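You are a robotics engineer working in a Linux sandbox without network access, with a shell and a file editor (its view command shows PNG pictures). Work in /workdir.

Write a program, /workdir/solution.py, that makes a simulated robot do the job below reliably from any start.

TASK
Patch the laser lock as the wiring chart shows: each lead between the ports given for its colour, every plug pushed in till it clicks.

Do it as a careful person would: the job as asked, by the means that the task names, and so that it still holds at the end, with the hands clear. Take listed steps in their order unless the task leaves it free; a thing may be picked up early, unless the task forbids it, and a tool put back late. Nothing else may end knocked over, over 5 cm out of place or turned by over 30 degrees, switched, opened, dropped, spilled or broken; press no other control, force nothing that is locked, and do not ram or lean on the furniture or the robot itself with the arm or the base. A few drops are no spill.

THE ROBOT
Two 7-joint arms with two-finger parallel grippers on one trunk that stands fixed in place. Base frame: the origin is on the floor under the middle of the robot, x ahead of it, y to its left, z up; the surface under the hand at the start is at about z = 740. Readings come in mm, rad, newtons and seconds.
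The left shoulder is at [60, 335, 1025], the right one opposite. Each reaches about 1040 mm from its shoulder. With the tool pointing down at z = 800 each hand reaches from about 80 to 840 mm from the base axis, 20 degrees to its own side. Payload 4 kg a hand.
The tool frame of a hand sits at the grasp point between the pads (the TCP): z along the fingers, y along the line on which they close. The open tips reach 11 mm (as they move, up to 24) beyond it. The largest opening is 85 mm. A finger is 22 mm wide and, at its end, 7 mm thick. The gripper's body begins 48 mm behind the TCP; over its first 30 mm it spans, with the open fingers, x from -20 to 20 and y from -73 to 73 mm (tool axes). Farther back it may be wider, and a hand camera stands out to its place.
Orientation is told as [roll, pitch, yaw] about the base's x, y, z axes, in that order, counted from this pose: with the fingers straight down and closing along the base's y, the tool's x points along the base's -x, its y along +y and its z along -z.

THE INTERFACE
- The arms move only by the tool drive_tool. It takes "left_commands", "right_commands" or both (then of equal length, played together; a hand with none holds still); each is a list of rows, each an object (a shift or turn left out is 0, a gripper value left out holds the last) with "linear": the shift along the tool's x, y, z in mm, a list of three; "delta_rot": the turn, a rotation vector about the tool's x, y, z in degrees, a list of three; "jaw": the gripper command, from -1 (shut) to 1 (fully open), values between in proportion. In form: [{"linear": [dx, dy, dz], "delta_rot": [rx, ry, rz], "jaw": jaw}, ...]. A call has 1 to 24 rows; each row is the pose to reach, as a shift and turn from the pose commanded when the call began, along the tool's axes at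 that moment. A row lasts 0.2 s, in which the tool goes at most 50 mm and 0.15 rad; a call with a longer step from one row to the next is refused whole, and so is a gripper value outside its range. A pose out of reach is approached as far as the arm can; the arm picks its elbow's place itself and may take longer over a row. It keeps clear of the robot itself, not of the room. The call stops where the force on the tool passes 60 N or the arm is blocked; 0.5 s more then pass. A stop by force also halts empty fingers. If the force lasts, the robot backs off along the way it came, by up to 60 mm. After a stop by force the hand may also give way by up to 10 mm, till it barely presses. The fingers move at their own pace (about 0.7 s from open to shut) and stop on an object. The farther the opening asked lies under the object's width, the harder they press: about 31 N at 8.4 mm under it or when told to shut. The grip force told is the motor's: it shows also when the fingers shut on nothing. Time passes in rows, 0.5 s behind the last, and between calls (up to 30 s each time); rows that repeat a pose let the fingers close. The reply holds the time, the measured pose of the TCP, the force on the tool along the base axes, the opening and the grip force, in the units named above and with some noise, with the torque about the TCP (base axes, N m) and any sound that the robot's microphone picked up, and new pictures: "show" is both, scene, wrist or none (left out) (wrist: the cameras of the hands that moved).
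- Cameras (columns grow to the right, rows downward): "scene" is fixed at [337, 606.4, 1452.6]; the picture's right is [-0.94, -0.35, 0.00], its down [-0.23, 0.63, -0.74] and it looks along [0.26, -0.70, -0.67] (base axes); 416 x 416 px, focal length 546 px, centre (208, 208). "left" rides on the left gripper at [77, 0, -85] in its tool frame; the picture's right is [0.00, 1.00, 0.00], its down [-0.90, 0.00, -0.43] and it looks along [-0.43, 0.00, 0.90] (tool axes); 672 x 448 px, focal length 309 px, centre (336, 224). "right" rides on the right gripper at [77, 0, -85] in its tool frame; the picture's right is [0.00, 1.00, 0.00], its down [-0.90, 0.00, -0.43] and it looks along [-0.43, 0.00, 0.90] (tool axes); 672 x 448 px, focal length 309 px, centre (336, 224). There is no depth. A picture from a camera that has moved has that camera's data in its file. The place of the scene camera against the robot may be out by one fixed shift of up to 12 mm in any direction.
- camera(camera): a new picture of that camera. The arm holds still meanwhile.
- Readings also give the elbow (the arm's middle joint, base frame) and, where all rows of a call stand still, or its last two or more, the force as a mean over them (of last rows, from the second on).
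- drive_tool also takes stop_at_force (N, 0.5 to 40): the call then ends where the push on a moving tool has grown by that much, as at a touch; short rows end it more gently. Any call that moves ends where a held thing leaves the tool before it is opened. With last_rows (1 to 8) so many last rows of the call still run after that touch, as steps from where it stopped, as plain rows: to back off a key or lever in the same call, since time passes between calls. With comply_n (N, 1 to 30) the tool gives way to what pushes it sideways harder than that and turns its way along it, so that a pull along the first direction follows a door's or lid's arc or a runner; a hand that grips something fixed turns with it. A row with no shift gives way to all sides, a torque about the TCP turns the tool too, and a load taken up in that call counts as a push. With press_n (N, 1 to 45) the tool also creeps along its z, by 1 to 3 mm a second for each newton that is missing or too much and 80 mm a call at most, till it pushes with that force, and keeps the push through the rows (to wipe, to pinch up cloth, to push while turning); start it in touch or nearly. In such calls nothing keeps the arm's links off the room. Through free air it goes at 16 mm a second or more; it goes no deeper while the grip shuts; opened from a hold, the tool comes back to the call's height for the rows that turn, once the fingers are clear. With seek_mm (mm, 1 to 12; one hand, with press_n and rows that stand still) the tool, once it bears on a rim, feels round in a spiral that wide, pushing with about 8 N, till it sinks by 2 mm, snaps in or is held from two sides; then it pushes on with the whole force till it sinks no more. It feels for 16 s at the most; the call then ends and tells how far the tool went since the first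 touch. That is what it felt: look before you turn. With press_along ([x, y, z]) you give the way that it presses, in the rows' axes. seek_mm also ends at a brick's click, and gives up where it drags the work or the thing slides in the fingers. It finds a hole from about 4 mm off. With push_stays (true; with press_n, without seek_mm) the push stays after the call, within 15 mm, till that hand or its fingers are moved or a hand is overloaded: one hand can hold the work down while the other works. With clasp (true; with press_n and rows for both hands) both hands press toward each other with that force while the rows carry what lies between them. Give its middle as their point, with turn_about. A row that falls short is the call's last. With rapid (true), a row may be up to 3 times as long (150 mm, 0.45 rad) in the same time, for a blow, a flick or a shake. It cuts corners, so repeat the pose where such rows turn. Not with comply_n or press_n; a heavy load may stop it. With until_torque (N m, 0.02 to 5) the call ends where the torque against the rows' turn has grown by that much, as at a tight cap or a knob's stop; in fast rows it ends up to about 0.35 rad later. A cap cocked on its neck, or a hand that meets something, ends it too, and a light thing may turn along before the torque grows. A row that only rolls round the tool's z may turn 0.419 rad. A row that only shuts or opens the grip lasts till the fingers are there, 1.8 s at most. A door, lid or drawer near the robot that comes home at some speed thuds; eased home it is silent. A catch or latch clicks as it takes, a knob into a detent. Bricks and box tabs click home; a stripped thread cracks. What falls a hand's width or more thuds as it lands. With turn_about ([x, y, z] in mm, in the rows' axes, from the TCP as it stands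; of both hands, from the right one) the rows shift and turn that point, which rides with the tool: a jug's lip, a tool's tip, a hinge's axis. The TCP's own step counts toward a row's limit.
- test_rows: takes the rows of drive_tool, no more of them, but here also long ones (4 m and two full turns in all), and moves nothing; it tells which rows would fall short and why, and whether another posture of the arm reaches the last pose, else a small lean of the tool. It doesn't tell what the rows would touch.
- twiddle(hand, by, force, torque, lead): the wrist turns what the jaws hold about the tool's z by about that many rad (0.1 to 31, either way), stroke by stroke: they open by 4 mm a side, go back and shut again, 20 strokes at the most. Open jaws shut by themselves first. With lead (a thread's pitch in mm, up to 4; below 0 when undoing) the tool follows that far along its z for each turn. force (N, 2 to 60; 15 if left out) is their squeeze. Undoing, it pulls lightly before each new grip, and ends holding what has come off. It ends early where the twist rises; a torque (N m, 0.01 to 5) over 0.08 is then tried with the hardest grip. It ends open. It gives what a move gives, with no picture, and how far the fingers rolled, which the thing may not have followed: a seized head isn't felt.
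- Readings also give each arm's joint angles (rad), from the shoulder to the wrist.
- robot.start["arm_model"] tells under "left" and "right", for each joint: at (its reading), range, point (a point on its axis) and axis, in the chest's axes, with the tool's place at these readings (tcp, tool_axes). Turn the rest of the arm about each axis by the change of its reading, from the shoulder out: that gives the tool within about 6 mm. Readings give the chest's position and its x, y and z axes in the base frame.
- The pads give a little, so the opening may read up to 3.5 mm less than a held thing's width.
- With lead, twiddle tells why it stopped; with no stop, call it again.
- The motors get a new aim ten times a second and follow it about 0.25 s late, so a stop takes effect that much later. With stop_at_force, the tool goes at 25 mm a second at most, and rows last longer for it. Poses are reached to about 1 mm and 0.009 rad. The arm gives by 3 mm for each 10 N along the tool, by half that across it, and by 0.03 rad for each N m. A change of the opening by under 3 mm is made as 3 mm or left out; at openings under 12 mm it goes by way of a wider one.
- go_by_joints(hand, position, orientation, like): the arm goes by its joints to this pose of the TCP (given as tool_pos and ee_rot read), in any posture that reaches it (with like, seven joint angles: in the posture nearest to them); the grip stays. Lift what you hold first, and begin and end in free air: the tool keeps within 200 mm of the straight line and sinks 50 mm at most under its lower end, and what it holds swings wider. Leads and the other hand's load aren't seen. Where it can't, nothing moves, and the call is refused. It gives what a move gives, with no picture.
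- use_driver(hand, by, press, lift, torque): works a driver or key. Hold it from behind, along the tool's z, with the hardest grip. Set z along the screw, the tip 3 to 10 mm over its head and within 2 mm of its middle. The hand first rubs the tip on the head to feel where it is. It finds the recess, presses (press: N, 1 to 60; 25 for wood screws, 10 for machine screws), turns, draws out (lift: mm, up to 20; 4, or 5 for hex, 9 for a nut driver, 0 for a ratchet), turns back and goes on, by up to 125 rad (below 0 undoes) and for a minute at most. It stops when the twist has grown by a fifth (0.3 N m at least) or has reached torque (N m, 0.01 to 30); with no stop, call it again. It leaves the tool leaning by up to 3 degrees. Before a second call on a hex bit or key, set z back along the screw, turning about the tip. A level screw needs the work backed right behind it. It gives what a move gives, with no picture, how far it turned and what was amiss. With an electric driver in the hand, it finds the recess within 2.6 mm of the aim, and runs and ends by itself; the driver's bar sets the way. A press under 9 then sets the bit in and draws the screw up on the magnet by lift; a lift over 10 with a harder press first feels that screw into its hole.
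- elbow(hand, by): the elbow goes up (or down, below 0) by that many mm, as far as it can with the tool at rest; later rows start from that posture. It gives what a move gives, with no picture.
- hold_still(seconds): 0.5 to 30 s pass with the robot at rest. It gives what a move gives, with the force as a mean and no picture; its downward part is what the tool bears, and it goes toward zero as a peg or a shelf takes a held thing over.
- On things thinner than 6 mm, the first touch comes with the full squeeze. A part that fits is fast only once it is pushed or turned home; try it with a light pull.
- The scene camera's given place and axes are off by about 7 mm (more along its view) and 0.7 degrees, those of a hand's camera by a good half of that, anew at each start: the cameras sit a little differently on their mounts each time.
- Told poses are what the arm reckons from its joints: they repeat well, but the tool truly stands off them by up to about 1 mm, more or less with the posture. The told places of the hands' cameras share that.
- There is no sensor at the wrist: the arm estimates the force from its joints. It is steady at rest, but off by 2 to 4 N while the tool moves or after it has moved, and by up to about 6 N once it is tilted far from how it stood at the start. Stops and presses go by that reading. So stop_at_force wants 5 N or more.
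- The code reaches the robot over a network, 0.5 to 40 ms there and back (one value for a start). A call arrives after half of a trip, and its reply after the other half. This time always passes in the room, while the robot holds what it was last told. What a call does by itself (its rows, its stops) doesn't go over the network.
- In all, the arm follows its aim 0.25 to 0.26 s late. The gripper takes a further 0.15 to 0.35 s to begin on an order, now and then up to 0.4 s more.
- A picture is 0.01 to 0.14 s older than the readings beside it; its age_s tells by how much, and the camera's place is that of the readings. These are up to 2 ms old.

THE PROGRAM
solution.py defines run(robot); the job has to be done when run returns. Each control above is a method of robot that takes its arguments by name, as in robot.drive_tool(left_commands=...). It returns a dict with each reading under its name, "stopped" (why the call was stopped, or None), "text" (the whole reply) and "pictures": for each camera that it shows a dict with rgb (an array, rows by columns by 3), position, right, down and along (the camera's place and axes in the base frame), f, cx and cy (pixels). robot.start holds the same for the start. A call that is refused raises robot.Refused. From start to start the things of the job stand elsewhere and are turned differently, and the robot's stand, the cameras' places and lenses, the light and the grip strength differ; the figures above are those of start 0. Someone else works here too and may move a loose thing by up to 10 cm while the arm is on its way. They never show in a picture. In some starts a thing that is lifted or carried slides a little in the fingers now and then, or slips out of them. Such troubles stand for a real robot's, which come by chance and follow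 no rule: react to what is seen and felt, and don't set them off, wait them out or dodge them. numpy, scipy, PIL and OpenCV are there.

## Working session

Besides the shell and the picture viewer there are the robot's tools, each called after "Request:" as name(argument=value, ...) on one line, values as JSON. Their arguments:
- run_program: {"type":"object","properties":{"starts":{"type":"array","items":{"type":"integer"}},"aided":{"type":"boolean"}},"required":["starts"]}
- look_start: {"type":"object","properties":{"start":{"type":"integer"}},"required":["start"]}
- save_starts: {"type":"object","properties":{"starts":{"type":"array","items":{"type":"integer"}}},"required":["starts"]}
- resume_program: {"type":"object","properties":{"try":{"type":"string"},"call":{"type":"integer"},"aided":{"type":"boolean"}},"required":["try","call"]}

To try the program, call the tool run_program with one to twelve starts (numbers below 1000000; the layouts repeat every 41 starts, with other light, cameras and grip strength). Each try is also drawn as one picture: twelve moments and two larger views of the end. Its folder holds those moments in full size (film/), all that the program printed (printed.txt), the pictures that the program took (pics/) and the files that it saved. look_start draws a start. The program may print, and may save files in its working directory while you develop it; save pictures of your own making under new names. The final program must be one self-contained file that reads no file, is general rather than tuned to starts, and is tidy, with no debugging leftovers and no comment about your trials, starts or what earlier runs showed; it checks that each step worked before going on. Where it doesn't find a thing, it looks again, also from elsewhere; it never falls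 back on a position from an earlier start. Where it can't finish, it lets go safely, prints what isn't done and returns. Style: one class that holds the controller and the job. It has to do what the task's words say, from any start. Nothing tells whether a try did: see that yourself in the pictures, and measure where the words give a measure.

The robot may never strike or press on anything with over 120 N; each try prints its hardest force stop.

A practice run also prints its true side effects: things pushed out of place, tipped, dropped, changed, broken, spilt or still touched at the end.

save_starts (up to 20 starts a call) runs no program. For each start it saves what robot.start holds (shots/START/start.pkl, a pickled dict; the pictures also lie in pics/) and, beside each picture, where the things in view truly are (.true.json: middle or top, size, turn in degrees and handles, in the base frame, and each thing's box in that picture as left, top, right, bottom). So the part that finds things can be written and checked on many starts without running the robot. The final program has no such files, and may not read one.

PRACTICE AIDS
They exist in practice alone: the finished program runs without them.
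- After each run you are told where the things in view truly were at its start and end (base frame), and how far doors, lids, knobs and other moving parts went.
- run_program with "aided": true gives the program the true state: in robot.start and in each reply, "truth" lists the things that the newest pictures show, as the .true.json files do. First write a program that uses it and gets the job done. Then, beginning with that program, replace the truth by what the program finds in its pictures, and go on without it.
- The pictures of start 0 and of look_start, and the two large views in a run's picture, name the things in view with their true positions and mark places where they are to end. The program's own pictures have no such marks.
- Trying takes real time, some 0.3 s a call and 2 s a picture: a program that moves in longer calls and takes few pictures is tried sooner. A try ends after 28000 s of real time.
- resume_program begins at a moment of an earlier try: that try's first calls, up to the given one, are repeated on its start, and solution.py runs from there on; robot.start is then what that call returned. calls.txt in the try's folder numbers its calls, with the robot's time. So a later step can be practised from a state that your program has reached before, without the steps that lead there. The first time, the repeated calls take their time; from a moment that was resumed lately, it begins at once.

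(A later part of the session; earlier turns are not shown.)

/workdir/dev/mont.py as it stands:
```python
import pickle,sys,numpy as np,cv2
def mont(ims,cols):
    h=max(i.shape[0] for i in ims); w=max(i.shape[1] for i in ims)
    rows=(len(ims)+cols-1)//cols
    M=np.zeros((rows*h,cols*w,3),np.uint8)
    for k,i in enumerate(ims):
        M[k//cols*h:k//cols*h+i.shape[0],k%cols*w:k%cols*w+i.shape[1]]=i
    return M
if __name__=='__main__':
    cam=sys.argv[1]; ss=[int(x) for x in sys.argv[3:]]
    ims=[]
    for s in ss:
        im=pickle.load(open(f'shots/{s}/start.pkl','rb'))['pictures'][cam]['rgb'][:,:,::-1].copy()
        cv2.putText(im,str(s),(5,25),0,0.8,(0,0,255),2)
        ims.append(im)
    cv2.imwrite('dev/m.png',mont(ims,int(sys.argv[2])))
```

```bash
cd /workdir; cat dev/tail.py; cat dev/off.py; cat runs/010_start1/log.txt | cut -c1-260; ls runs/010_start1 runs/010_start1/film
```

```text
# ===== development wrapper (not part of the final program) =====
import pickle, traceback
np.set_printoptions(suppress=True, precision=1, linewidth=200)
LOG = []
def log(*a): LOG.append(' '.join(str(x) for x in a))
class Dev(Patcher):
    truth = []
    def __init__(s, robot):
        super().__init__(robot); s.D = []; s.depth = 0; s.calls = 0
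        for name in ('drive_tool', 'camera', 'go_by_joints', 'elbow', 'hold_still'):
            def wrap(f, name=name):
                def g(**kw):
                    s.calls += 1
                    o = f(**kw)
                    if 'truth' in o and name == 'camera': s.truth = o['truth']
                    if name == 'camera': s.lastpic = o['pictures'][kw['camera']]
                    else:
                        h = s.hand
                        ex = [l for l in o['text'].split('\n') if not l.startswith(('left', 'right', 'chest', 'time'))]
                        log(f"      #{s.calls} {name[:5]} {h[0]} t{o['time_s']} p{o[h+'_tool_pos']} r{np.degrees(o[h+'_ee_rot'])} F{np.array(o.get(h+'_mean force',o[h+'_contact_force']))} w{o[h+'_width']} q{np.array(o[h+'_joint angles'])}", *ex)
                    return o
                return g
            setattr(s, '_' + name, wrap(getattr(robot, name)))
        s.robot = SimpleNamespace(start=robot.start, Refused=robot.Refused, test_rows=robot.test_rows, **{n: getattr(s, '_' + n) for n in ('drive_tool', 'camera', 'go_by_joints', 'elbow', 'hold_still')})
    def look(s):
        v = super().look()
        import sys
        log(f'      #{s.calls} LOOK {sys._getframe(1).f_code.co_name}')
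        s.D.append(dict(call=s.calls, tag=sys._getframe(1).f_code.co_name, hand=s.hand, pic={k: x for k, x in s.lastpic.items() if k != 'rgb'}, truth=s.truth, tool=(s.tcp, s.tool), width=s.width, mount=s.mounts[s.hand].copy(), panel=s.panels.get(s.hand), filled=set(s.filled)))
        return v
    def err(s, colour, c, A):
        T = [t for t in s.truth if t['name'] == colour + ' plug']
        if not T: return ''
        t = min(T, key=lambda t: np.linalg.norm(c - t['centre']))
        return f"| truth {t['centre']} yaw {t['yaw']+90} tilt {t['tilt']} err {c - t['centre']}"
    def desc(s, p): return f"{p.colour} {p.centre} yaw {heading(p.axes):.0f} pitch {elevation(p.axes):.1f} score {p.score:.2f} {getattr(p,'clutter',0):.3f} {s.err(p.colour, p.centre, p.axes)}"
    def calibrate(s, *a):
        super().calibrate(*a); m = s.mounts[s.hand]
        ch = [t for t in s.truth if 'chassis' in t['name']]
        log('CAL', s.hand, s.panel, m[:3], np.degrees(m[3:]), *([s.panel[:3] - np.r_[np.array(ch[0]['centre'][:2]) - 66 * frame(ch[0]['yaw'] + 90)[:2, 0], 782]] if ch else []))
    def survey(s, *a):
        P = super().survey(*a)
        for p in P: log('   seen', s.desc(p))
        return P
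    def choose(s, *a):
        o = super().choose(*a); log('CHOOSE', s.desc(o[0]), *o[1:], f'#{s.calls}'); return o
    def measure_held(s, held, view):
        o = super().measure_held(held, view)
        log('  HELD', o.centre, f'tilt {elevation(TOOL_DOWN @ o.axes):.1f}', 'prior', held.centre, s.desc(make_plug(o.colour, s.tcp + s.tool @ o.centre, s.tool @ o.axes, o.score))); return o
    def push(s, *a, **k):
        log('  PUSH'); o = super().push(*a, **k); log('  PUSHED', o); return o
def run(robot):
    global print
    real = print
    def print(*a): log('PRINT', *a)
    d = Dev(robot)
    try: d.run()
    except Exception: log('EXC', traceback.format_exc()); real(traceback.format_exc()[-400:])
    finally:
        open('log.txt', 'w').write('\n'.join(LOG) + '\n'); pickle.dump(d.D, open('D.pkl', 'wb'))
        real(len(d.filled), 'filled; t', d.now['time_s'], '; notes', sum(l.startswith('PRINT') for l in LOG))
import sys,pickle,glob,json
sys.path.insert(0,'/workdir/src'); sys.path.insert(0,'/workdir/dev')
from main import *
from mont import mont
np.set_printoptions(suppress=True,precision=1,linewidth=200)
def load(run):
    D=pickle.load(open(f'/workdir/runs/{run}/D.pkl','rb'))
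    F=sorted(f for f in glob.glob(f'/workdir/runs/{run}/pics/*.png') if not f.split('/')[-1].startswith('000'))
    F.sort(key=lambda f:int(f.split('/')[-1].split('_')[0]))
    for d,f in zip(D,F): d['file']=f
    return D
def viewof(d):
    p=dict(d['pic']); p['rgb']=cv2.imread(d['file'])[:,:,::-1].copy()
    v=make_view(p,d['mount'])
    P=Patcher.__new__(Patcher); P.hand=d['hand']; P.filled=d['filled']; P.panels={} if d['panel'] is None else {d['hand']:d['panel']}; P.mounts={d['hand']:d['mount']}
    P.now={d['hand']+'_tool_pos':d['tool'][0],d['hand']+'_ee_rot':Rotation.from_matrix(d['tool'][1]@TOOL_DOWN).as_euler('xyz'),d['hand']+'_width':d['width']}
    P.robot=SimpleNamespace(camera=lambda camera:{'pictures':{camera:p}})
    return P.look(),P
def overlay(v,plug,z=5,size=(70,120)):
    size=np.array(size); corner=np.round(project(v,plug.centre-8*plug.axes[:,0])-size/2).astype(int)
    im=cv2.getRectSubPix(v.rgb[:,:,::-1].copy(),tuple(size),tuple(corner+(size-1)/2))
    cov=coverage(v,plug.colour,corner,size); dr=draw_plug(v,plug.centre,plug.axes,corner,size)
    up=lambda a:cv2.resize(a,None,fx=z,fy=z,interpolation=cv2.INTER_CUBIC)
    a=up(im); b=up((np.dstack([cov]*3)*255).astype(np.uint8))
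    cs,_=cv2.findContours((up(dr)>.5).astype(np.uint8),cv2.RETR_LIST,cv2.CHAIN_APPROX_NONE)
    for x in(a,b): cv2.drawContours(x,cs,-1,(255,0,255),1)
    return np.hstack([a,b])[::-1,::-1].copy()
      #1 go_by l t4.0 p[449.7, 399.9, 1030.0] r[-0.2  0.1 -0.2] F[ 0.2  0.4 -0.4] w85.2 q[-1.   0.8 -1.7  1.6  0.8  1.6  2.5]
      #2 go_by r t6.0 p[450.2, -400.0, 1030.2] r[0.3 0.  0.1] F[ 2.4 -0.1 -0.5] w85.2 q[-1.   0.8 -1.7  1.6  0.8  1.6  2.5]
      #3 drive r t9.4 p[400.4, -0.1, 977.9] r[ -0.3 -35.1   0.3] F[ 3.1 -1.6  2.3] w85.2 q[ 0.3  0.5 -1.1  1.9  1.2  1.2  1.2]
      #4 LOOK find_panel
      #5 drive r t11.3 p[399.3, -48.2, 898.6] r[ -0.4 -35.1   0.3] F[1.1 1.  1.3] w85.2 q[ 0.3  0.6 -1.   2.2  1.4  1.1  0.9]
      #6 LOOK calibrate
      #7 drive r t13.6 p[440.0, -47.9, 829.5] r[ -0.1 -21.9  27.9] F[-0.   0.9  2.4] w85.2 q[-0.   0.8 -1.1  2.1  1.5  0.8  1.6]
      #8 LOOK calibrate
      #9 drive r t16.3 p[439.3, -47.4, 828.8] r[  0. -22. -28.] F[ 1.2 -2.6  0.1] w85.2 q[ 0.3  0.8 -0.9  1.8  1.2  1.1  0.8]
      #10 LOOK calibrate
      #11 drive r t18.5 p[449.1, -48.4, 804.3] r[  0.  -10.1  -0.2] F[2.9 0.6 1.9] w85.2 q[ 0.1  1.  -1.1  1.8  1.2  1.   1.5]
      #12 LOOK calibrate
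      #13 drive r t20.5 p[469.8, -47.3, 889.7] r[ 0.  -4.9 -0.1] F[ 0.5 -1.   2.2] w85.2 q[-0.   0.9 -1.2  1.6  1.   1.2  1.7]
      #14 LOOK calibrate
CAL right [508.3  10.4 781.3  -0.1] [-1.5 -0.7  0.8] [ 0.2 -0.1  0.2] [-1.7 -1.6 -0.7]
      #15 go_by r t23.9 p[449.9, -400.1, 1030.3] r[0.1 0.  0.2] F[ 0.2 -0.8  1.3] w85.2 q[-1.   0.8 -1.7  1.6  0.8  1.6  2.5]
      #16 drive l t27.2 p[400.4, 72.5, 898.5] r[  0.3 -35.2   0.1] F[0.6 1.3 0.3] w85.2 q[ 0.2  0.6 -1.1  2.2  1.5  1.1  0.9]
      #17 LOOK calibrate
      #18 drive l t29.4 p[440.3, 73.3, 828.8] r[  0.2 -22.1  28. ] F[ 0.4  0.3 -0.2] w85.2 q[ 0.2  0.8 -0.9  1.9  1.2  1.1  0.8]
      #19 LOOK calibrate
      #20 drive l t32.3 p[440.3, 72.8, 829.4] r[ -0.1 -22.2 -28. ] F[-0.   0.2  0.5] w85.2 q[-0.1  0.8 -1.1  2.1  1.6  0.8  1.6]
      #21 LOOK calibrate
      #22 drive l t34.5 p[449.4, 72.5, 805.0] r[  0.3 -10.    0.2] F[-1.2  1.6 -0.4] w85.2 q[ 0.   0.9 -1.   1.9  1.2  1.   1.5]
      #23 LOOK calibrate
      #24 drive l t36.5 p[469.3, 73.1, 889.7] r[ 0.  -5.2  0.1] F[0.8 0.7 0.3] w85.2 q[-0.1  0.9 -1.2  1.7  1.   1.2  1.8]
      #25 LOOK calibrate
CAL left [508.8  13.5 783.5   0.1] [-1.6 -1.2  2.1] [-0.4 -0.3  0.5] [-1.2  1.5  1.5]
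      #26 drive l t38.3 p[449.3, 13.4, 1010.1] r[0.1 0.  0.1] F[1.  1.2 0.3] w22.8 q[ 0.1  0.8 -1.3  1.3  0.7  1.5  1.9]
      #27 LOOK survey
   seen yellow [391.  127.7 746.6] yaw 9 pitch 0.2 score 1.00 0.034 | truth [392.0, 126.0, 746.0] yaw 7.0 tilt 90 err [-1.   1.7  0.6]
   seen yellow [399.2  61.9 746.5] yaw 8 pitch -0.2 score 1.00 0.009 | truth [400.0, 61.0, 746.0] yaw 7.0 tilt 90 err [-0.8  0.9  0.5]
   seen blue [403.6 273.2 746.5] yaw 30 pitch -0.0 score 1.00 0.017 | truth [404.0, 272.0, 746.0] yaw 29.0 tilt 90 err [-0.4  1.2  0.5]
   seen blue [435.9 215.2 746.5] yaw 29 pitch 0.0 score 1.00 0.000 | truth [436.0, 214.0, 746.0] yaw 29.0 tilt 90 err [-0.1  1.2  0.5]
   seen green [ 418.9 -155.7  746.5] yaw 16 pitch 0.1 score 1.00 0.026 | truth [419.0, -155.0, 746.0] yaw 15.0 tilt 90 err [-0.1 -0.7  0.5]
   seen green [ 436.6 -220.1  746.4] yaw 15 pitch 0.2 score 1.00 0.056 | truth [437.0, -219.0, 746.0] yaw 15.0 tilt 90 err [-0.4 -1.1  0.4]
   seen red [422.9 -80.1 746.5] yaw -12 pitch -0.0 score 1.00 0.035 | truth [424.0, -81.0, 746.0] yaw -12.0 tilt 90 err [-1.1  0.9  0.5]
   seen red [437.  -15.3 746.5] yaw -12 pitch 0.0 score 1.00 0.023 | truth [438.0, -17.0, 746.0] yaw -12.0 tilt 90 err [-1.   1.7  0.5]
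CHOOSE blue [435.9 215.2 746.5] yaw 29 pitch 0.0 score 1.00 0.000 | truth [436.0, 214.0, 746.0] yaw 29.0 tilt 90 err [-0.1  1.2  0.5] 3 left #27
      #28 drive l t41.0 p[458.2, 227.6, 889.6] r[-0.1  0.1 29. ] F[0.  1.2 0.2] w22.8 q[-0.5  0.8 -1.2  1.8  0.8  1.1  1.6]
      #29 LOOK sight_plug
      #30 drive l t42.5 p[428.5, 211.2, 889.6] r[ -0.1 -10.1  28.6] F[ 0.3  1.1 -0.5] w22.8 q[-0.4  0.6 -1.2  2.   0.9  1.   1.4]
      #31 drive l t44.8 p[428.4, 210.8, 801.3] r[  0.1 -10.   28.7] F[-1.2  1.1 -0.3] w22.8 q[-0.2  0.8 -0.9  2.1  1.2  0.8  1.1]
      #32 LOOK pick
      #33 drive l t46.3 p[427.8, 210.9, 780.7] r[  0.1 -10.   29.1] F[-0.2  1.4 -0.7] w22.8 q[-0.2  0.8 -0.9  2.1  1.3  0.8  1. ]
      #34 drive l t47.8 p[428.7, 211.2, 766.1] r[  0.1 -10.   29.2] F[-0.6  1.4 -0.1] w22.8 q[-0.2  0.8 -0.9  2.1  1.3  0.8  1. ]
      #35 drive l t49.3 p[428.8, 211.3, 767.4] r[  0.1 -10.   29.2] F[-0.5  1.4 -0.1] w13.3 q[-0.2  0.8 -0.9  2.1  1.3  0.8  1. ]
      #36 drive l t51.3 p[428.8, 211.4, 792.9] r[  0.1 -10.   29.2] F[-0.7  1.1 -1. ] w13.3 q[-0.2  0.8 -0.9  2.1  1.2  0.8  1.1]
      #37 LOOK pick
  HELD [-5.4  1.  21.4] tilt -9.8 prior [-4.4 -0.  21.2] blue [436.2 216.7 772.7] yaw 30 pitch 0.2 score 0.87 0.000 | truth [436.0, 216.0, 772.0] yaw 30.0 tilt 90 err [0.2 0.7 0.7]
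      #38 drive l t53.7 p[428.7, 211.5, 838.3] r[ 0.1 -9.9 29.2] F[-0.4  1.1 -0.7] w13.3 q[-0.3  0.7 -1.   2.1  1.1  0.9  1.2]
      #39 drive l t59.5 p[448.0, 80.7, 837.8] r[ 0.1 -9.7 -0.2] F[0.2 0.3 0.2] w13.3 q[-0.   0.8 -1.1  1.9  1.1  1.   1.6]
      #40 drive l t62.0 p[447.3, 82.1, 803.4] r[ 0.1 -9.7 -0.2] F[-0.2  1.4  0.3] w13.3 q[ 0.   0.9 -1.   1.9  1.2  0.9  1.5]
      #41 LOOK insert
  HELD [-5.7  0.9 22.1] tilt -7.1 prior [-5.4  1.  21.4] blue [456.6  83.  782.5] yaw 0 pitch 2.6 score 0.70 0.000 | truth [456.0, 81.0, 783.0] yaw 0.0 tilt 90 err [ 0.6  2.  -0.5]
      #42 drive l t63.9 p[471.6, 81.3, 804.7] r[ 0.2 -7.2 -0.2] F[-0.2  2.1  1. ] w13.3 q[-0.   0.9 -1.   1.8  1.1  1.   1.6]
  PUSH
      #43 drive l t65.5 p[477.4, 81.2, 805.4] r[ 0.2 -7.2 -0.2] F[-1.6  0.9  0.4] w12.7 q[-0.   1.  -1.   1.8  1.1  1.   1.7]
      #44 drive l t66.8 p[479.6, 81.4, 805.4] r[ 0.4 -7.  -0.2] F[-4.7  2.3  1.1] w12.7 q[-0.   1.  -1.   1.8  1.1  1.   1.7]
      #45 drive l t68.1 p[480.6, 81.4, 805.3] r[ 0.4 -6.8 -0.3] F[-7.6  2.6  1.9] w12.7 q[-0.   1.  -1.   1.8  1.1  1.   1.7]
      #46 drive l t69.4 p[481.2, 81.4, 805.5] r[ 0.4 -6.5 -0.3] F[-10.6   3.    2.6] w12.7 q[-0.   1.  -1.   1.8  1.1  1.   1.7]
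      #47 drive l t70.7 p[482.1, 81.4, 805.3] r[ 0.4 -6.3 -0.4] F[-13.9   3.4   3.7] w12.7 q[-0.   1.  -1.   1.8  1.1  1.   1.7]
      #48 drive l t72.1 p[485.0, 81.4, 804.6] r[ 0.4 -6.2 -0.4] F[-13.6   2.9   2.2] w12.7 q[-0.   1.  -1.   1.7  1.1  1.   1.7]
      #49 drive l t73.4 p[486.4, 81.3, 804.7] r[ 0.4 -6.1 -0.4] F[-16.    2.9   3.2] w12.7 q[-0.   1.  -1.   1.7  1.1  1.   1.7] heard: snap
      #50 drive l t74.7 p[486.2, 81.3, 804.3] r[ 0.2 -6.9 -0.3] F[-2.1 -0.1 -1.2] w12.7 q[-0.   1.  -1.   1.8  1.1  1.   1.7]
  PUSHED True
      #51 drive l t76.2 p[487.4, 81.4, 805.4] r[ 0.3 -6.9 -0.3] F[-0.1  0.7  0.2] w23.1 q[-0.   1.  -1.   1.8  1.1  1.   1.7]
      #52 drive l t77.5 p[488.2, 81.7, 891.0] r[ 0.1 -7.1 -0.2] F[-0.3  0.1 -0.8] w22.8 q[-0.1  0.9 -1.2  1.7  1.   1.2  1.8]
      #53 drive l t79.3 p[448.1, 13.8, 1010.5] r[ 0.1  0.  -0.3] F[ 0.4  0.5 -0.4] w22.8 q[ 0.1  0.8 -1.2  1.3  0.7  1.5  1.9]
      #54 LOOK survey
   seen yellow [398.8  62.  746.6] yaw 8 pitch -0.3 score 1.00 0.005 | truth [400.0, 61.0, 746.0] yaw 7.0 tilt 90 err [-1.2  1.   0.6]
   seen yellow [390.5 127.9 746.6] yaw 9 pitch -0.5 score 1.00 0.030 | truth [392.0, 126.0, 746.0] yaw 7.0 tilt 90 err [-1.5  1.9  0.6]
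   seen blue [404.1 272.5 746.5] yaw 42 pitch 0.0 score 1.00 0.000 | truth [405.0, 272.0, 747.0] yaw 41.0 tilt 90 err [-0.9  0.5 -0.5]
   seen green [ 436.1 -219.6  746.5] yaw 15 pitch 0.1 score 1.00 0.059 | truth [437.0, -219.0, 746.0] yaw 15.0 tilt 90 err [-0.9 -0.6  0.5]
   seen green [ 418.6 -155.5  746.5] yaw 15 pitch 0.2 score 1.00 0.025 | truth [419.0, -155.0, 746.0] yaw 15.0 tilt 90 err [-0.4 -0.5  0.5]
   seen red [422.5 -79.9 746.5] yaw -12 pitch 0.0 score 1.00 0.028 | truth [424.0, -81.0, 746.0] yaw -12.0 tilt 90 err [-1.5  1.1  0.5]
   seen red [436.6 -15.1 746.5] yaw -12 pitch 0.0 score 1.00 0.024 | truth [438.0, -17.0, 746.0] yaw -12.0 tilt 90 err [-1.4  1.9  0.5]
CHOOSE blue [404.1 272.5 746.5] yaw 42 pitch 0.0 score 1.00 0.000 | truth [405.0, 272.0, 747.0] yaw 41.0 tilt 90 err [-0.9  0.5 -0.5] 2 left #54
      #55 drive l t82.2 p[422.2, 289.2, 889.3] r[-0.3  0.  42.3] F[-0.3  2.6 -0.9] w22.8 q[-0.7  0.7 -1.2  2.   0.7  1.   1.5]
      #56 LOOK sight_plug
      #57 drive l t83.6 p[399.3, 267.0, 890.6] r[-0.2 -9.7 41.7] F[-0.6  1.1  0.4] w22.8 q[-0.5  0.5 -1.1  2.1  0.8  0.9  1.3]
      #58 drive l t86.0 p[398.3, 266.6, 801.6] r[  0.2 -10.   41.6] F[1.1 0.9 0.3] w22.8 q[-0.3  0.7 -0.9  2.2  1.2  0.7  1. ]
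      #59 LOOK pick
      #60 drive l t87.5 p[398.0, 266.7, 780.2] r[  0.3 -10.   41.6] F[0.  0.9 0.7] w22.8 q[-0.2  0.7 -0.8  2.3  1.3  0.7  0.9]
      #61 drive l t89.0 p[398.8, 266.4, 766.7] r[  0.3 -10.   41.6] F[0.  1.2 0.9] w22.8 q[-0.2  0.8 -0.8  2.3  1.3  0.7  0.8]
      #62 drive l t90.9 p[398.8, 266.6, 766.8] r[  0.3 -10.   41.6] F[-0.3  1.2  0.4] w12.7 q[-0.2  0.8 -0.8  2.3  1.3  0.7  0.8]
      #63 drive l t92.8 p[399.0, 266.9, 791.6] r[  0.3 -10.   41.6] F[-0.3  1.4 -0.6] w12.7 q[-0.3  0.7 -0.8  2.3  1.2  0.7  0.9]
      #64 LOOK pick
  HELD [-5.6  1.1 20.9] tilt -9.7 prior [-4.6  0.  20.5] blue [405.  273.8 772. ] yaw 41 pitch 0.2 score 1.00 0.000 | truth [405.0, 272.0, 771.0] yaw 41.0 tilt 90 err [0.  1.8 1. ]
      #65 drive l t95.2 p[399.0, 266.9, 837.4] r[  0.2 -10.   41.6] F[-0.1  0.9 -0.4] w12.7 q[-0.4  0.6 -1.   2.2  1.   0.8  1.1]
      #66 drive l t101.7 p[447.8, 126.8, 837.7] r[ 0.4 -9.7  0.2] F[0.3 0.8 1.3] w12.7 q[-0.1  0.8 -1.1  2.   1.1  0.9  1.6]
      #67 drive l t104.2 p[447.0, 127.2, 803.3] r[ 0.4 -9.7  0.2] F[-0.1  0.4 -0.1] w12.7 q[-0.1  0.9 -1.   2.   1.2  0.9  1.5]
      #68 LOOK insert
  HELD [-4.6  1.3 21.1] tilt -9.0 prior [-5.6  1.1 20.9] blue [455.  128.7 783.3] yaw 0 pitch 0.7 score 0.70 0.000 | truth [455.0, 127.0, 783.0] yaw 0.0 tilt 90 err [0.  1.7 0.3]
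< truncated lines 184-269 >
....8  1.2  1.   1.6]
      #134 drive r t205.4 p[483.8, -103.3, 804.6] r[-0.3 -9.2  0.3] F[-16.4  -3.2   4.4] w12.7 q[-0.1  1.  -1.1  1.8  1.2  1.   1.6] heard: snap
      #135 drive r t206.8 p[483.5, -103.3, 804.2] r[ -0.1 -10.    0.1] F[-1.7 -0.4 -1.6] w12.7 q[-0.1  1.  -1.1  1.9  1.2  1.   1.6]
  PUSHED True
      #136 drive r t208.3 p[484.5, -103.6, 805.2] r[ -0.1 -10.    0.1] F[ 0.7 -0.9  0.4] w22.8 q[-0.1  1.  -1.1  1.9  1.2  1.   1.6]
      #137 drive r t209.8 p[484.4, -103.6, 890.2] r[  0.  -10.    0.1] F[ 0.9 -1.   2. ] w22.8 q[-0.2  0.8 -1.2  1.8  1.   1.1  1.7]
      #138 drive r t211.7 p[447.9, 10.3, 1009.8] r[-0.2  0.1  0.2] F[ 0.8 -1.3  4. ] w22.8 q[ 0.2  0.8 -1.3  1.2  0.8  1.6  1.9]
      #139 LOOK survey
   seen yellow [390.2 124.9 746.5] yaw 7 pitch -0.2 score 1.00 0.320 | truth [392.0, 126.0, 746.0] yaw 7.0 tilt 90 err [-1.8 -1.1  0.5]
   seen yellow [398.1  59.8 746.6] yaw 7 pitch -0.3 score 1.00 0.221 | truth [400.0, 61.0, 746.0] yaw 7.0 tilt 90 err [-1.9 -1.2  0.6]
   seen red [421.2 -81.7 746.5] yaw -13 pitch 0.1 score 1.00 0.063 | truth [424.0, -81.0, 746.0] yaw -12.0 tilt 90 err [-2.8 -0.7  0.5]
CHOOSE red [421.2 -81.7 746.5] yaw -13 pitch 0.1 score 1.00 0.063 | truth [424.0, -81.0, 746.0] yaw -12.0 tilt 90 err [-2.8 -0.7  0.5] 6 right #139
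      #140 drive r t213.7 p[446.2, -87.4, 890.1] r[  0.   -0.1 -12.5] F[ 0.6 -0.8  1.2] w22.8 q[-0.1  0.9 -1.2  1.7  0.9  1.2  1.6]
      #141 LOOK sight_plug
      #142 drive r t215.1 p[413.0, -80.1, 890.0] r[  0.4  -9.8 -12.8] F[1.6 0.1 1.1] w22.8 q[-0.   0.7 -1.2  1.9  1.   1.1  1.4]
      #143 drive r t217.4 p[413.2, -80.1, 802.0] r[ -0.1 -10.  -12.7] F[ 1.5 -1.6  2.2] w22.8 q[ 0.1  0.9 -1.   2.   1.2  1.   1.2]
      #144 LOOK pick
      #145 drive r t218.9 p[413.1, -79.9, 780.3] r[ -0.2  -9.9 -12.7] F[ 1.1 -0.5  3.3] w22.8 q[ 0.1  0.9 -1.   2.   1.2  0.9  1.1]
      #146 drive r t220.5 p[413.4, -79.9, 766.6] r[ -0.1 -10.  -12.7] F[-0.5 -0.6  2.8] w22.8 q[ 0.1  0.9 -0.9  2.   1.3  0.9  1.1]
      #147 drive r t222.2 p[413.4, -79.9, 766.6] r[ -0.1  -9.9 -12.7] F[-0.4 -0.8  2.7] w12.7 q[ 0.1  0.9 -0.9  2.   1.3  0.9  1.1]
      #148 drive r t224.1 p[413.4, -79.9, 791.8] r[ -0.1 -10.  -12.7] F[ 1.  -0.3  0.3] w12.7 q[ 0.1  0.9 -1.   2.   1.2  0.9  1.1]
      #149 LOOK pick
  HELD [-5.2 -0.  22.3] tilt -11.8 prior [-4.3 -0.  21.4] red [422.2 -81.9 770.8] yaw -13 pitch -1.7 score 1.00 0.000 | truth [424.0, -81.0, 771.0] yaw -13.0 tilt 90 err [-1.8 -0.9 -0.2]
      #150 drive r t226.6 p[413.0, -79.7, 839.5] r[ -0.1 -10.  -12.7] F[ 1.7 -1.2  3.7] w12.7 q[ 0.   0.8 -1.1  1.9  1.1  1.   1.3]
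      #151 drive r t228.7 p[446.2, -58.5, 838.7] r[ -0.1 -11.8   0.1] F[ 0.7 -1.3  0.8] w12.7 q[ 0.   0.9 -1.1  1.9  1.2  1.   1.5]
      #152 drive r t231.3 p[446.4, -58.4, 802.5] r[ -0.1 -11.9   0. ] F[ 2.5 -0.8  0.5] w12.7 q[ 0.1  0.9 -1.   1.9  1.3  1.   1.4]
      #153 LOOK insert
  HELD [-5.8 -0.5 23.1] tilt -10.6 prior [-5.2 -0.  22.3] red [456.9 -58.9 781.1] yaw -0 pitch 1.3 score 0.70 0.000 | truth [457.0, -58.0, 783.0] yaw 0.0 tilt 92 err [-0.1 -0.9 -1.9]
      #154 drive r t233.2 p[468.9, -58.4, 803.0] r[ -0.2 -10.9   0.1] F[ 1.2 -0.3  2.2] w12.7 q[ 0.   1.  -1.   1.8  1.2  1.   1.5]
  PUSH
      #155 drive r t234.9 p[474.7, -57.6, 803.1] r[ -0.2 -10.8   0.1] F[-1.7 -0.   1.4] w12.7 q[ 0.   1.  -1.   1.8  1.2  1.   1.5]
      #156 drive r t236.2 p[475.6, -57.6, 803.3] r[ -0.2 -10.6   0.2] F[-6.1  0.4  2.6] w12.7 q[ 0.   1.  -1.   1.8  1.2  1.   1.5]
      #157 drive r t237.5 p[476.7, -57.7, 803.3] r[ -0.3 -10.4   0.3] F[-10.4  -0.7   3.8] w12.7 q[ 0.   1.  -1.   1.8  1.2  1.   1.5]
      #158 drive r t238.9 p[477.7, -57.6, 803.1] r[ -0.4 -10.2   0.3] F[-13.3  -2.1   4.9] w12.7 q[ 0.   1.  -1.   1.8  1.2  1.   1.6]
      #159 drive r t240.2 p[478.3, -57.6, 803.5] r[ -0.4 -10.    0.4] F[-16.9  -2.4   6. ] w12.7 q[ 0.   1.  -1.   1.8  1.2  1.   1.6]
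      #160 drive r t241.5 p[479.2, -57.6, 803.5] r[-0.5 -9.7  0.4] F[-19.9  -3.1   6.6] w12.7 q[ 0.   1.  -1.   1.8  1.2  1.   1.6]
      #161 drive r t242.8 p[483.8, -57.6, 803.3] r[-0.4 -9.7  0.4] F[-17.9  -3.5   3.9] w12.7 q[ 0.   1.  -1.   1.8  1.2  1.   1.6] heard: snap
      #162 drive r t244.2 p[483.5, -57.6, 802.8] r[ -0.2 -10.6   0.2] F[-1.9 -1.1  0.7] w12.7 q[ 0.   1.  -1.   1.8  1.2  1.   1.6]
  PUSHED True
      #163 drive r t245.7 p[484.7, -57.4, 803.7] r[ -0.2 -10.6   0.2] F[-0.  -1.4  2.3] w22.8 q[ 0.   1.  -1.   1.8  1.2  1.   1.6]
      #164 drive r t247.0 p[484.7, -57.5, 890.6] r[ -0.2 -10.6   0.1] F[ 1.  -0.8  2.4] w22.8 q[-0.   0.9 -1.2  1.7  1.   1.2  1.7]
      #165 drive r t248.7 p[448.5, 10.5, 1010.2] r[ 0.4 -0.2  0. ] F[ 0.5 -1.2  1.1] w22.8 q[ 0.1  0.8 -1.3  1.3  0.8  1.6  1.9]
      #166 LOOK survey
   seen yellow [397.9  59.8 746.6] yaw 8 pitch -0.2 score 1.00 0.229 | truth [400.0, 61.0, 746.0] yaw 7.0 tilt 90 err [-2.1 -1.2  0.6]
   seen yellow [389.9 124.7 746.5] yaw 6 pitch -0.2 score 1.00 0.328 | truth [392.0, 126.0, 746.0] yaw 7.0 tilt 90 err [-2.1 -1.3  0.5]
CHOOSE yellow [397.9  59.8 746.6] yaw 8 pitch -0.2 score 1.00 0.229 | truth [400.0, 61.0, 746.0] yaw 7.0 tilt 90 err [-2.1 -1.2  0.6] 4 right #166
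      #167 drive r t250.7 p[423.0, 62.9, 889.7] r[-0.1  0.   7.5] F[ 0.2 -0.6  0.5] w22.8 q[ 0.3  1.  -1.2  1.4  0.9  1.4  1.8]
      #168 LOOK sight_plug
      #169 drive r t252.2 p[389.8, 58.4, 890.2] r[ 0.1 -9.7  7. ] F[ 0.3 -0.3  0.6] w22.8 q[ 0.3  0.9 -1.1  1.6  1.   1.2  1.6]
      #170 drive r t254.6 p[389.7, 58.8, 802.1] r[  0.1 -10.    7.1] F[ 0.6 -0.2  1.8] w22.8 q[ 0.4  1.  -1.   1.7  1.2  1.1  1.4]
      #171 LOOK pick
      #172 drive r t256.1 p[389.1, 58.5, 780.7] r[  0.  -10.    7.1] F[1.5 0.2 0.3] w22.8 q[ 0.4  1.  -1.   1.7  1.2  1.   1.4]
      #173 drive r t257.6 p[390.1, 58.6, 768.0] r[  0.1 -10.1   7. ] F[ 2.  -0.8  4.5] w22.8 q[ 0.4  1.  -1.   1.7  1.2  1.   1.4]
      #174 drive r t259.1 p[389.7, 59.4, 768.2] r[  0.4 -10.1   7. ] F[1.7 2.1 4.2] w12.7 q[ 0.4  1.  -1.   1.7  1.2  1.   1.4]
      #175 drive r t261.1 p[390.0, 59.5, 793.0] r[  0.1 -10.1   7. ] F[ 0.5 -1.8  1.5] w12.7 q[ 0.4  1.  -1.   1.7  1.2  1.   1.4]
      #176 LOOK pick
  HELD [-4.8 -0.8 23.8] tilt -12.4 prior [-4.1 -0.  22.9] yellow [398.9  59.9 770.4] yaw 7 pitch -2.3 score 1.00 0.000 | truth [400.0, 61.0, 771.0] yaw 7.0 tilt 90 err [-1.1 -1.1 -0.6]
      #177 drive r t263.6 p[390.6, 59.3, 840.0] r[  0.1 -10.1   7. ] F[-1.1  0.3  0.3] w12.7 q[ 0.3  0.9 -1.1  1.7  1.1  1.1  1.5]
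      #178 drive r t266.5 p[446.6, 33.9, 840.0] r[  0.4 -12.1   0. ] F[ 0.6 -0.4  0.9] w12.7 q[ 0.3  0.9 -1.   1.7  1.1  1.1  1.5]
      #179 drive r t269.1 p[446.7, 33.9, 803.4] r[  0.3 -12.1   0.1] F[ 0.5 -0.4  3.1] w12.7 q[ 0.3  1.  -1.   1.7  1.2  1.   1.4]
      #180 LOOK insert
  HELD [-5.2 -0.3 24.7] tilt -10.5 prior [-4.8 -0.8 23.8] yellow [457.   33.7 780.3] yaw 0 pitch 1.6 score 0.70 0.000 | truth [458.0, 35.0, 782.0] yaw 0.0 tilt 92 err [-1.  -1.3 -1.7]
      #181 drive r t271.1 p[469.8, 33.4, 803.9] r[  0.7 -10.8  -0.3] F[ 2.  -1.8  0.8] w12.7 q[ 0.3  1.  -1.   1.6  1.2  1.1  1.5]
  PUSH
      #182 drive r t272.8 p[475.5, 34.0, 804.2] r[  0.7 -10.7  -0.3] F[-0.1 -1.2  1. ] w12.7 q[ 0.3  1.  -1.   1.6  1.2  1.1  1.5]
      #183 drive r t274.1 p[477.2, 33.9, 804.4] r[  0.7 -10.6  -0.3] F[-2.  -1.3  1.1] w12.7 q[ 0.3  1.  -1.   1.6  1.2  1.1  1.5]
      #184 drive r t275.4 p[478.4, 33.8, 804.4] r[  0.7 -10.4  -0.2] F[-3.9 -2.2  2.3] w12.7 q[ 0.2  1.  -1.   1.6  1.1  1.1  1.5]
      #185 drive r t276.7 p[480.9, 34.0, 804.4] r[  0.6 -10.3  -0.2] F[-7.  -1.5  1.4] w12.7 q[ 0.2  1.  -1.   1.6  1.1  1.1  1.6]
      #186 drive r t278.1 p[483.5, 34.2, 804.2] r[  0.6 -10.3  -0.2] F[-9.4 -2.7  1.3] w12.7 q[ 0.2  1.  -1.   1.6  1.1  1.1  1.6] heard: snap
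      #187 drive r t279.2 p[483.4, 34.2, 804.0] r[  0.7 -10.6  -0.3] F[-3.1 -1.4 -0.6] w12.7 q[ 0.2  1.  -1.   1.6  1.1  1.1  1.6]
  PUSHED True
      #188 drive r t280.7 p[484.1, 34.1, 804.2] r[  0.7 -10.6  -0.3] F[-0.3 -0.1 -0.3] w22.8 q[ 0.2  1.  -1.   1.6  1.1  1.1  1.6]
      #189 drive r t282.0 p[484.0, 34.0, 890.0] r[  0.7 -10.6  -0.3] F[ 2.3 -1.1  1.7] w22.8 q[ 0.2  0.9 -1.1  1.5  1.   1.2  1.7]
      #190 drive r t283.7 p[448.5, 11.5, 1010.5] r[ 0.  -0.3  0. ] F[1.7 0.6 0.6] w22.8 q[ 0.2  0.8 -1.2  1.2  0.8  1.6  1.9]
      #191 LOOK survey
   seen yellow [390.4 124.2 746.3] yaw -1 pitch 0.0 score 0.88 0.337 | truth [392.0, 129.0, 747.0] yaw 6.0 tilt 90 err [-1.6 -4.8 -0.7]
CHOOSE yellow [390.4 124.2 746.3] yaw -1 pitch 0.0 score 0.88 0.337 | truth [392.0, 129.0, 747.0] yaw 6.0 tilt 90 err [-1.6 -4.8 -0.7] 1 left #191
      #192 go_by r t287.7 p[450.2, -399.8, 1030.1] r[0.  0.2 0.1] F[1.5 0.5 2.1] w22.8 q[-1.   0.8 -1.7  1.6  0.8  1.6  2.5]
      #193 drive l t290.3 p[415.2, 123.8, 888.9] r[ 0.4 -0.2 -0.8] F[-0.1  1.3  0.6] w23.1 q[-0.2  0.9 -1.3  1.8  0.9  1.2  1.8]
      #194 LOOK sight_plug
PRINT Trying again: the yellow plug is no longer where it was.
      #195 drive l t291.5 p[415.3, 124.0, 889.0] r[ 0.4 -0.2 -0.8] F[-0.3  1.6  1. ] w23.1 q[-0.2  0.9 -1.3  1.8  0.9  1.2  1.8]
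      #196 drive l t293.4 p[448.3, 13.5, 1008.6] r[ 0.1  0.  -0.3] F[0.2 1.6 1. ] w23.1 q[ 0.1  0.8 -1.3  1.3  0.8  1.6  1.9]
      #197 LOOK survey
   seen yellow [391.2 127.1 746.3] yaw 1 pitch 1.2 score 0.79 0.068 | truth [392.0, 129.0, 747.0] yaw 6.0 tilt 90 err [-0.8 -1.9 -0.7]
CHOOSE yellow [391.2 127.1 746.3] yaw 1 pitch 1.2 score 0.79 0.068 | truth [392.0, 129.0, 747.0] yaw 6.0 tilt 90 err [-0.8 -1.9 -0.7] 1 left #197
      #198 drive l t295.5 p[416.1, 127.3, 889.4] r[ 0.3 -0.1  0.7] F[0.6 2.  0.5] w23.1 q[-0.2  0.8 -1.3  1.8  0.9  1.2  1.8]
      #199 LOOK sight_plug
PRINT Trying again: the yellow plug is no longer where it was.
      #200 drive l t296.7 p[416.2, 127.2, 889.5] r[ 0.3 -0.1  0.7] F[0.7 1.6 0.8] w23.1 q[-0.2  0.8 -1.3  1.8  0.9  1.2  1.8]
      #201 drive l t298.6 p[449.0, 13.1, 1009.7] r[ 0.1  0.1 -0.2] F[0.  2.  0.3] w23.1 q[ 0.1  0.8 -1.3  1.3  0.8  1.6  1.9]
      #202 LOOK survey
   seen yellow [391.4 126.7 746.3] yaw -2 pitch 0.4 score 0.72 0.067 | truth [392.0, 129.0, 747.0] yaw 6.0 tilt 90 err [-0.6 -2.3 -0.7]
CHOOSE yellow [391.4 126.7 746.3] yaw -2 pitch 0.4 score 0.72 0.067 | truth [392.0, 129.0, 747.0] yaw 6.0 tilt 90 err [-0.6 -2.3 -0.7] 1 left #202
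      #203 drive l t300.7 p[416.1, 126.0, 890.0] r[ 0.   0.2 -1.4] F[-0.3  2.   0.1] w23.1 q[-0.2  0.9 -1.3  1.8  0.9  1.2  1.8]
      #204 LOOK sight_plug
PRINT Trying again: the yellow plug is no longer where it was.
      #205 drive l t301.9 p[416.2, 125.9, 890.0] r[ 0.   0.2 -1.4] F[-0.2  1.9  0.8] w23.1 q[-0.2  0.9 -1.3  1.8  0.9  1.2  1.8]
      #206 drive l t303.9 p[448.9, 13.2, 1009.7] r[0.1 0.  0. ] F[ 0.1  1.6 -0.1] w23.1 q[ 0.1  0.8 -1.3  1.3  0.8  1.6  1.9]
      #207 LOOK survey
   seen yellow [391.  126.6 746.3] yaw -2 pitch 0.3 score 0.76 0.072 | truth [392.0, 129.0, 747.0] yaw 6.0 tilt 90 err [-1.  -2.4 -0.7]
CHOOSE yellow [391.  126.6 746.3] yaw -2 pitch 0.3 score 0.76 0.072 | truth [392.0, 129.0, 747.0] yaw 6.0 tilt 90 err [-1.  -2.4 -0.7] 1 left #207
      #208 drive l t306.0 p[416.4, 126.5, 889.6] r[-0.1  0.  -1.8] F[ 0.4  2.2 -0.6] w23.1 q[-0.2  0.9 -1.3  1.8  0.9  1.2  1.8]
      #209 LOOK sight_plug
PRINT Trying again: the yellow plug is no longer where it was.
      #210 drive l t307.2 p[416.4, 126.3, 889.7] r[-0.1  0.  -1.8] F[ 0.3  2.  -0.2] w23.1 q[-0.2  0.9 -1.3  1.8  0.9  1.2  1.8]
      #211 drive l t309.1 p[449.0, 13.2, 1010.0] r[ 0.1 -0.1  0. ] F[1.7 2.6 0.2] w23.1 q[ 0.1  0.8 -1.3  1.3  0.8  1.6  1.9]
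      #212 LOOK survey
   seen yellow [390.8 127.  746.3] yaw -1 pitch 0.5 score 0.80 0.056 | truth [392.0, 129.0, 747.0] yaw 6.0 tilt 90 err [-1.2 -2.  -0.7]
CHOOSE yellow [390.8 127.  746.3] yaw -1 pitch 0.5 score 0.80 0.056 | truth [392.0, 129.0, 747.0] yaw 6.0 tilt 90 err [-1.2 -2.  -0.7] 1 left #212
      #213 drive l t311.2 p[415.9, 126.6, 889.6] r[ 0.1  0.2 -0.5] F[ 0.8  2.5 -0.8] w23.1 q[-0.2  0.9 -1.3  1.8  0.9  1.2  1.8]
      #214 LOOK sight_plug
PRINT Trying again: the yellow plug is no longer where it was.
      #215 drive l t312.4 p[416.0, 126.5, 889.8] r[ 0.1  0.2 -0.5] F[ 0.9  2.1 -0.5] w23.1 q[-0.2  0.9 -1.3  1.8  0.9  1.2  1.8]
      #216 drive l t314.4 p[448.7, 13.5, 1009.6] r[ 0.1 -0.2 -0.1] F[0.4 2.1 1.1] w23.1 q[ 0.1  0.8 -1.3  1.3  0.8  1.6  1.9]
      #217 LOOK survey
   seen yellow [390.9 127.1 746.3] yaw 1 pitch 0.6 score 0.78 0.082 | truth [392.0, 129.0, 747.0] yaw 6.0 tilt 90 err [-1.1 -1.9 -0.7]
CHOOSE yellow [390.9 127.1 746.3] yaw 1 pitch 0.6 score 0.78 0.082 | truth [392.0, 129.0, 747.0] yaw 6.0 tilt 90 err [-1.1 -1.9 -0.7] 1 left #217
      #218 drive l t316.5 p[415.3, 127.4, 890.3] r[-0.2  0.   0.5] F[ 0.   2.2 -1.5] w23.1 q[-0.3  0.8 -1.3  1.8  0.9  1.2  1.8]
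      #219 LOOK sight_plug
PRINT Trying again: the yellow plug is no longer where it was.
      #220 drive l t317.7 p[415.4, 127.2, 890.4] r[-0.2  0.   0.5] F[ 0.1  1.8 -1.4] w23.1 q[-0.3  0.8 -1.3  1.8  0.9  1.2  1.8]
      #221 drive l t319.6 p[449.0, 13.6, 1010.2] r[-0.2  0.1  0. ] F[0.5 3.2 0.2] w23.1 q[ 0.1  0.8 -1.3  1.3  0.8  1.6  1.9]
      #222 LOOK survey
   seen yellow [391.2 126.9 746.3] yaw -1 pitch 0.6 score 0.76 0.081 | truth [392.0, 129.0, 747.0] yaw 6.0 tilt 90 err [-0.8 -2.1 -0.7]
CHOOSE yellow [391.2 126.9 746.3] yaw -1 pitch 0.6 score 0.76 0.081 | truth [392.0, 129.0, 747.0] yaw 6.0 tilt 90 err [-0.8 -2.1 -0.7] 1 left #222
      #223 drive l t321.7 p[415.5, 126.2, 889.9] r[ 0.1 -0.1 -1.6] F[ 0.5  2.1 -0.4] w23.1 q[-0.2  0.8 -1.3  1.8  0.9  1.2  1.8]
      #224 LOOK sight_plug
PRINT Trying again: the yellow plug is no longer where it was.
      #225 drive l t322.9 p[415.6, 126.1, 890.0] r[ 0.1 -0.1 -1.6] F[0.6 1.9 0.3] w23.1 q[-0.2  0.8 -1.3  1.8  0.9  1.2  1.8]
      #226 drive l t324.9 p[449.0, 13.6, 1009.8] r[ 0.  -0.1 -0.1] F[ 0.5  1.8 -0. ] w23.1 q[ 0.1  0.8 -1.3  1.3  0.8  1.6  1.9]
      #227 LOOK survey
   seen yellow [391.4 126.6 746.2] yaw -1 pitch 0.3 score 0.77 0.068 | truth [392.0, 129.0, 747.0] yaw 6.0 tilt 90 err [-0.6 -2.4 -0.8]
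CHOOSE yellow [391.4 126.6 746.2] yaw -1 pitch 0.3 score 0.77 0.068 | truth [392.0, 129.0, 747.0] yaw 6.0 tilt 90 err [-0.6 -2.4 -0.8] 1 left #227
      #228 drive l t327.0 p[415.8, 126.1, 890.2] r[ 0.1 -0.2 -1.1] F[ 0.3  2.2 -0.5] w23.1 q[-0.2  0.8 -1.3  1.8  0.9  1.2  1.8]
      #229 LOOK sight_plug
PRINT Trying again: the yellow plug is no longer where it was.
      #230 drive l t328.2 p[415.9, 126.0, 890.3] r[ 0.1 -0.2 -1.1] F[ 0.4  2.  -0. ] w23.1 q[-0.2  0.8 -1.3  1.8  0.9  1.2  1.8]
      #231 go_by l t330.9 p[450.1, 400.4, 1030.2] r[-0.1  0.   0.2] F[ 0.4  1.4 -0.9] w23.1 q[-1.   0.8 -1.7  1.6  0.8  1.6  2.5]
runs/010_start1:
D.pkl
calls.txt
film
film.png
log.txt
pics
printed.txt
solution.py

runs/010_start1/film:
00_0s.png
01_24s.png
02_41s.png
03_65s.png
04_82s.png
05_108s.png
06_127s.png
07_164s.png
08_193s.png
09_239s.png
10_281s.png
11_331s.png
```

```bash
cd /workdir; sed -n 296,422p src/main.py
```

```text
def make_plug(colour, centre, axes, score=0.0):
    return SimpleNamespace(colour=colour, centre=centre, axes=axes, score=float(score))


def find_plugs(view, colour):
    """The plugs of this colour that lie on the table in the view, the clearest first."""
    mask = view.masks[colour] * view.sight
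    rows, columns = np.nonzero(cv2.blur(mask, (5, 5)) > 0.6)
    places = on_plane(view, np.c_[columns, rows].astype(float), (TABLE + PLUG_RADIUS) * UP, UP)
    sight = places - view.origin
    places = places[(sight @ view.axes[:, 2] > 0) & (np.linalg.norm(sight, axis=1) < 600)]
    places = np.unique(np.round(places / [2, 2, 0.5]), axis=0) * [2, 2, 0.5]
    yaws = np.arange(-180.0, 180.0, 12.0)
    directions = np.array([frame(yaw)[:, 0] for yaw in yaws])
    places = places[sample(mask, project(view, places[:, None] + 3.5 * directions[::3])).mean(1) > 0.6]
    centres = places[:, None] + 5 * directions
    scores = likeness(view, colour, centres, directions)
    plugs = []
    for _ in range(4):
        if not scores.size or scores.max() < 0.55:
            break
        i, j = np.unravel_index(scores.argmax(), scores.shape)
        plug = fit_plug([view], make_plug(colour, centres[i, j], frame(yaws[j])), (5, 5, 0.7, 15, 2))
        if plug.score > 0.66 and all(np.linalg.norm(plug.centre - p.centre) > 11 for p in plugs):
            plugs.append(plug)
        scores[np.linalg.norm(places - places[i], axis=1) < 11] = 0
        scores[np.linalg.norm(places - places[i] + 14 * directions[j], axis=1) < 8] = 0
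    return sorted(plugs, key=lambda p: -p.score)


def clutter(view, centre, axes, half_width):
    """The share of the fingers' landing places, either side of this point, that cords or plugs cover."""
    across = np.arange(half_width + 3, 21.0)
    spots = np.array([(t, side * v, 0) for t in np.arange(-13.0, 14.0) for v in across for side in (-1, 1)])
    pixels = project(view, np.r_[centre[:2], TABLE + 3] + spots @ frame(heading(axes)).T)
    return float(sample(np.maximum.reduce([*view.masks.values(), view.metal]) * view.sight, pixels).mean())


# ---------------------------------------------------------------------------------------- the job

class Patcher:
    """Drives the two arms through the job."""

    def __init__(self, robot):
        self.robot = robot
        self.now = robot.start
        self.hand = None
        self.commanded = {}
        self.mounts = {hand: np.zeros(6) for hand in SIDE}
        self.panels = {}
        self.wiring = {}
        self.filled = set()
        self.setbacks = []

    # ------------------------------------------------------------------ moving

    @property
    def tcp(self):
        return np.array(self.now[f"{self.hand}_tool_pos"], float)

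    @property
    def tool(self):
        return Rotation.from_euler("xyz", self.now[f"{self.hand}_ee_rot"]).as_matrix() @ TOOL_DOWN

    @property
    def force(self):
        return np.array(self.now.get(f"{self.hand}_mean force", self.now[f"{self.hand}_contact_force"]), float)

    @property
    def width(self):
        return self.now[f"{self.hand}_width"]

    @property
    def panel(self):
        return self.panels[self.hand]

    def drive(self, shift=(0, 0, 0), turn=(0, 0, 0), opening=None, step=40.0, rest=0, **options):
        """Shift (base axes) and turn (tool axes) the working hand, then rest; False if it was stopped."""
        tcp, tool = self.commanded[self.hand]
        linear, turn = tool.T @ shift, np.asarray(turn, float)
        count = int(max(1, min(np.ceil(np.linalg.norm(shift) / step), 24 - rest), np.ceil(np.linalg.norm(turn) / 8)))
        jaw = {} if opening is None else {"jaw": float(np.clip(2 * opening / FULL_OPENING - 1, -1, 1))}
        rows = [{"linear": (linear * share).tolist(), "delta_rot": (turn * share).tolist(), **jaw}
                for share in np.minimum(np.arange(1, count + rest + 1) / count, 1)]
        self.now = self.robot.drive_tool(**{f"{self.hand}_commands": rows}, **options)
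        self.commanded[self.hand] = tcp + shift, tool @ Rotation.from_rotvec(turn, degrees=True).as_matrix()
        if self.now["stopped"]:
            self.trust_readings()
        return not self.now["stopped"]

    def trust_readings(self, share=1.0):
        """Draw the pose that is taken as commanded toward the measured one."""
        tcp, tool = self.commanded.get(self.hand, (self.tcp, self.tool))
        turn = Rotation.from_rotvec(share * turn_between(tool, self.tool), degrees=True)
        self.commanded[self.hand] = tcp + share * (self.tcp - tcp), tool @ turn.as_matrix()

    def move(self, tcp, tool=None, within=3.0, **options):
        """Take the working hand to a pose in a straight line; False if it did not get there."""
        tool = self.commanded[self.hand][1] if tool is None else tool
        for _ in range(3):
            old_tcp, old_tool = self.commanded[self.hand]
            turn = turn_between(old_tool, tool)
            share = min(1.0, 150 / max(np.linalg.norm(turn), 1e-6))
            if not self.drive(share * (tcp - old_tcp), share * turn, **options):
                return False
            miss, twist = np.linalg.norm(tcp - self.tcp), np.linalg.norm(turn_between(self.tool, tool))
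            arrived = miss < 3 and twist < 2
            self.trust_readings(0.3 if arrived else 1.0)
            if arrived and miss < within:
                break
        return arrived

    def reach(self, tcp, tool=None, **options):
        if not self.move(tcp, tool, **options):
            raise Setback("the hand did not get where it was sent")

    def set_opening(self, opening):
        self.drive(opening=opening, rest=2)

    def rise(self):
        """Lift the hand straight up till it is above everything on the table."""
        if self.tcp[2] < TRAVEL_HEIGHT - 5:
            self.move(np.r_[self.tcp[:2], TRAVEL_HEIGHT], step=25)

    def travel(self, tcp, tool, opening=OPENING):
        """Take the empty hand to a pose above the table's things and let it settle there."""
```

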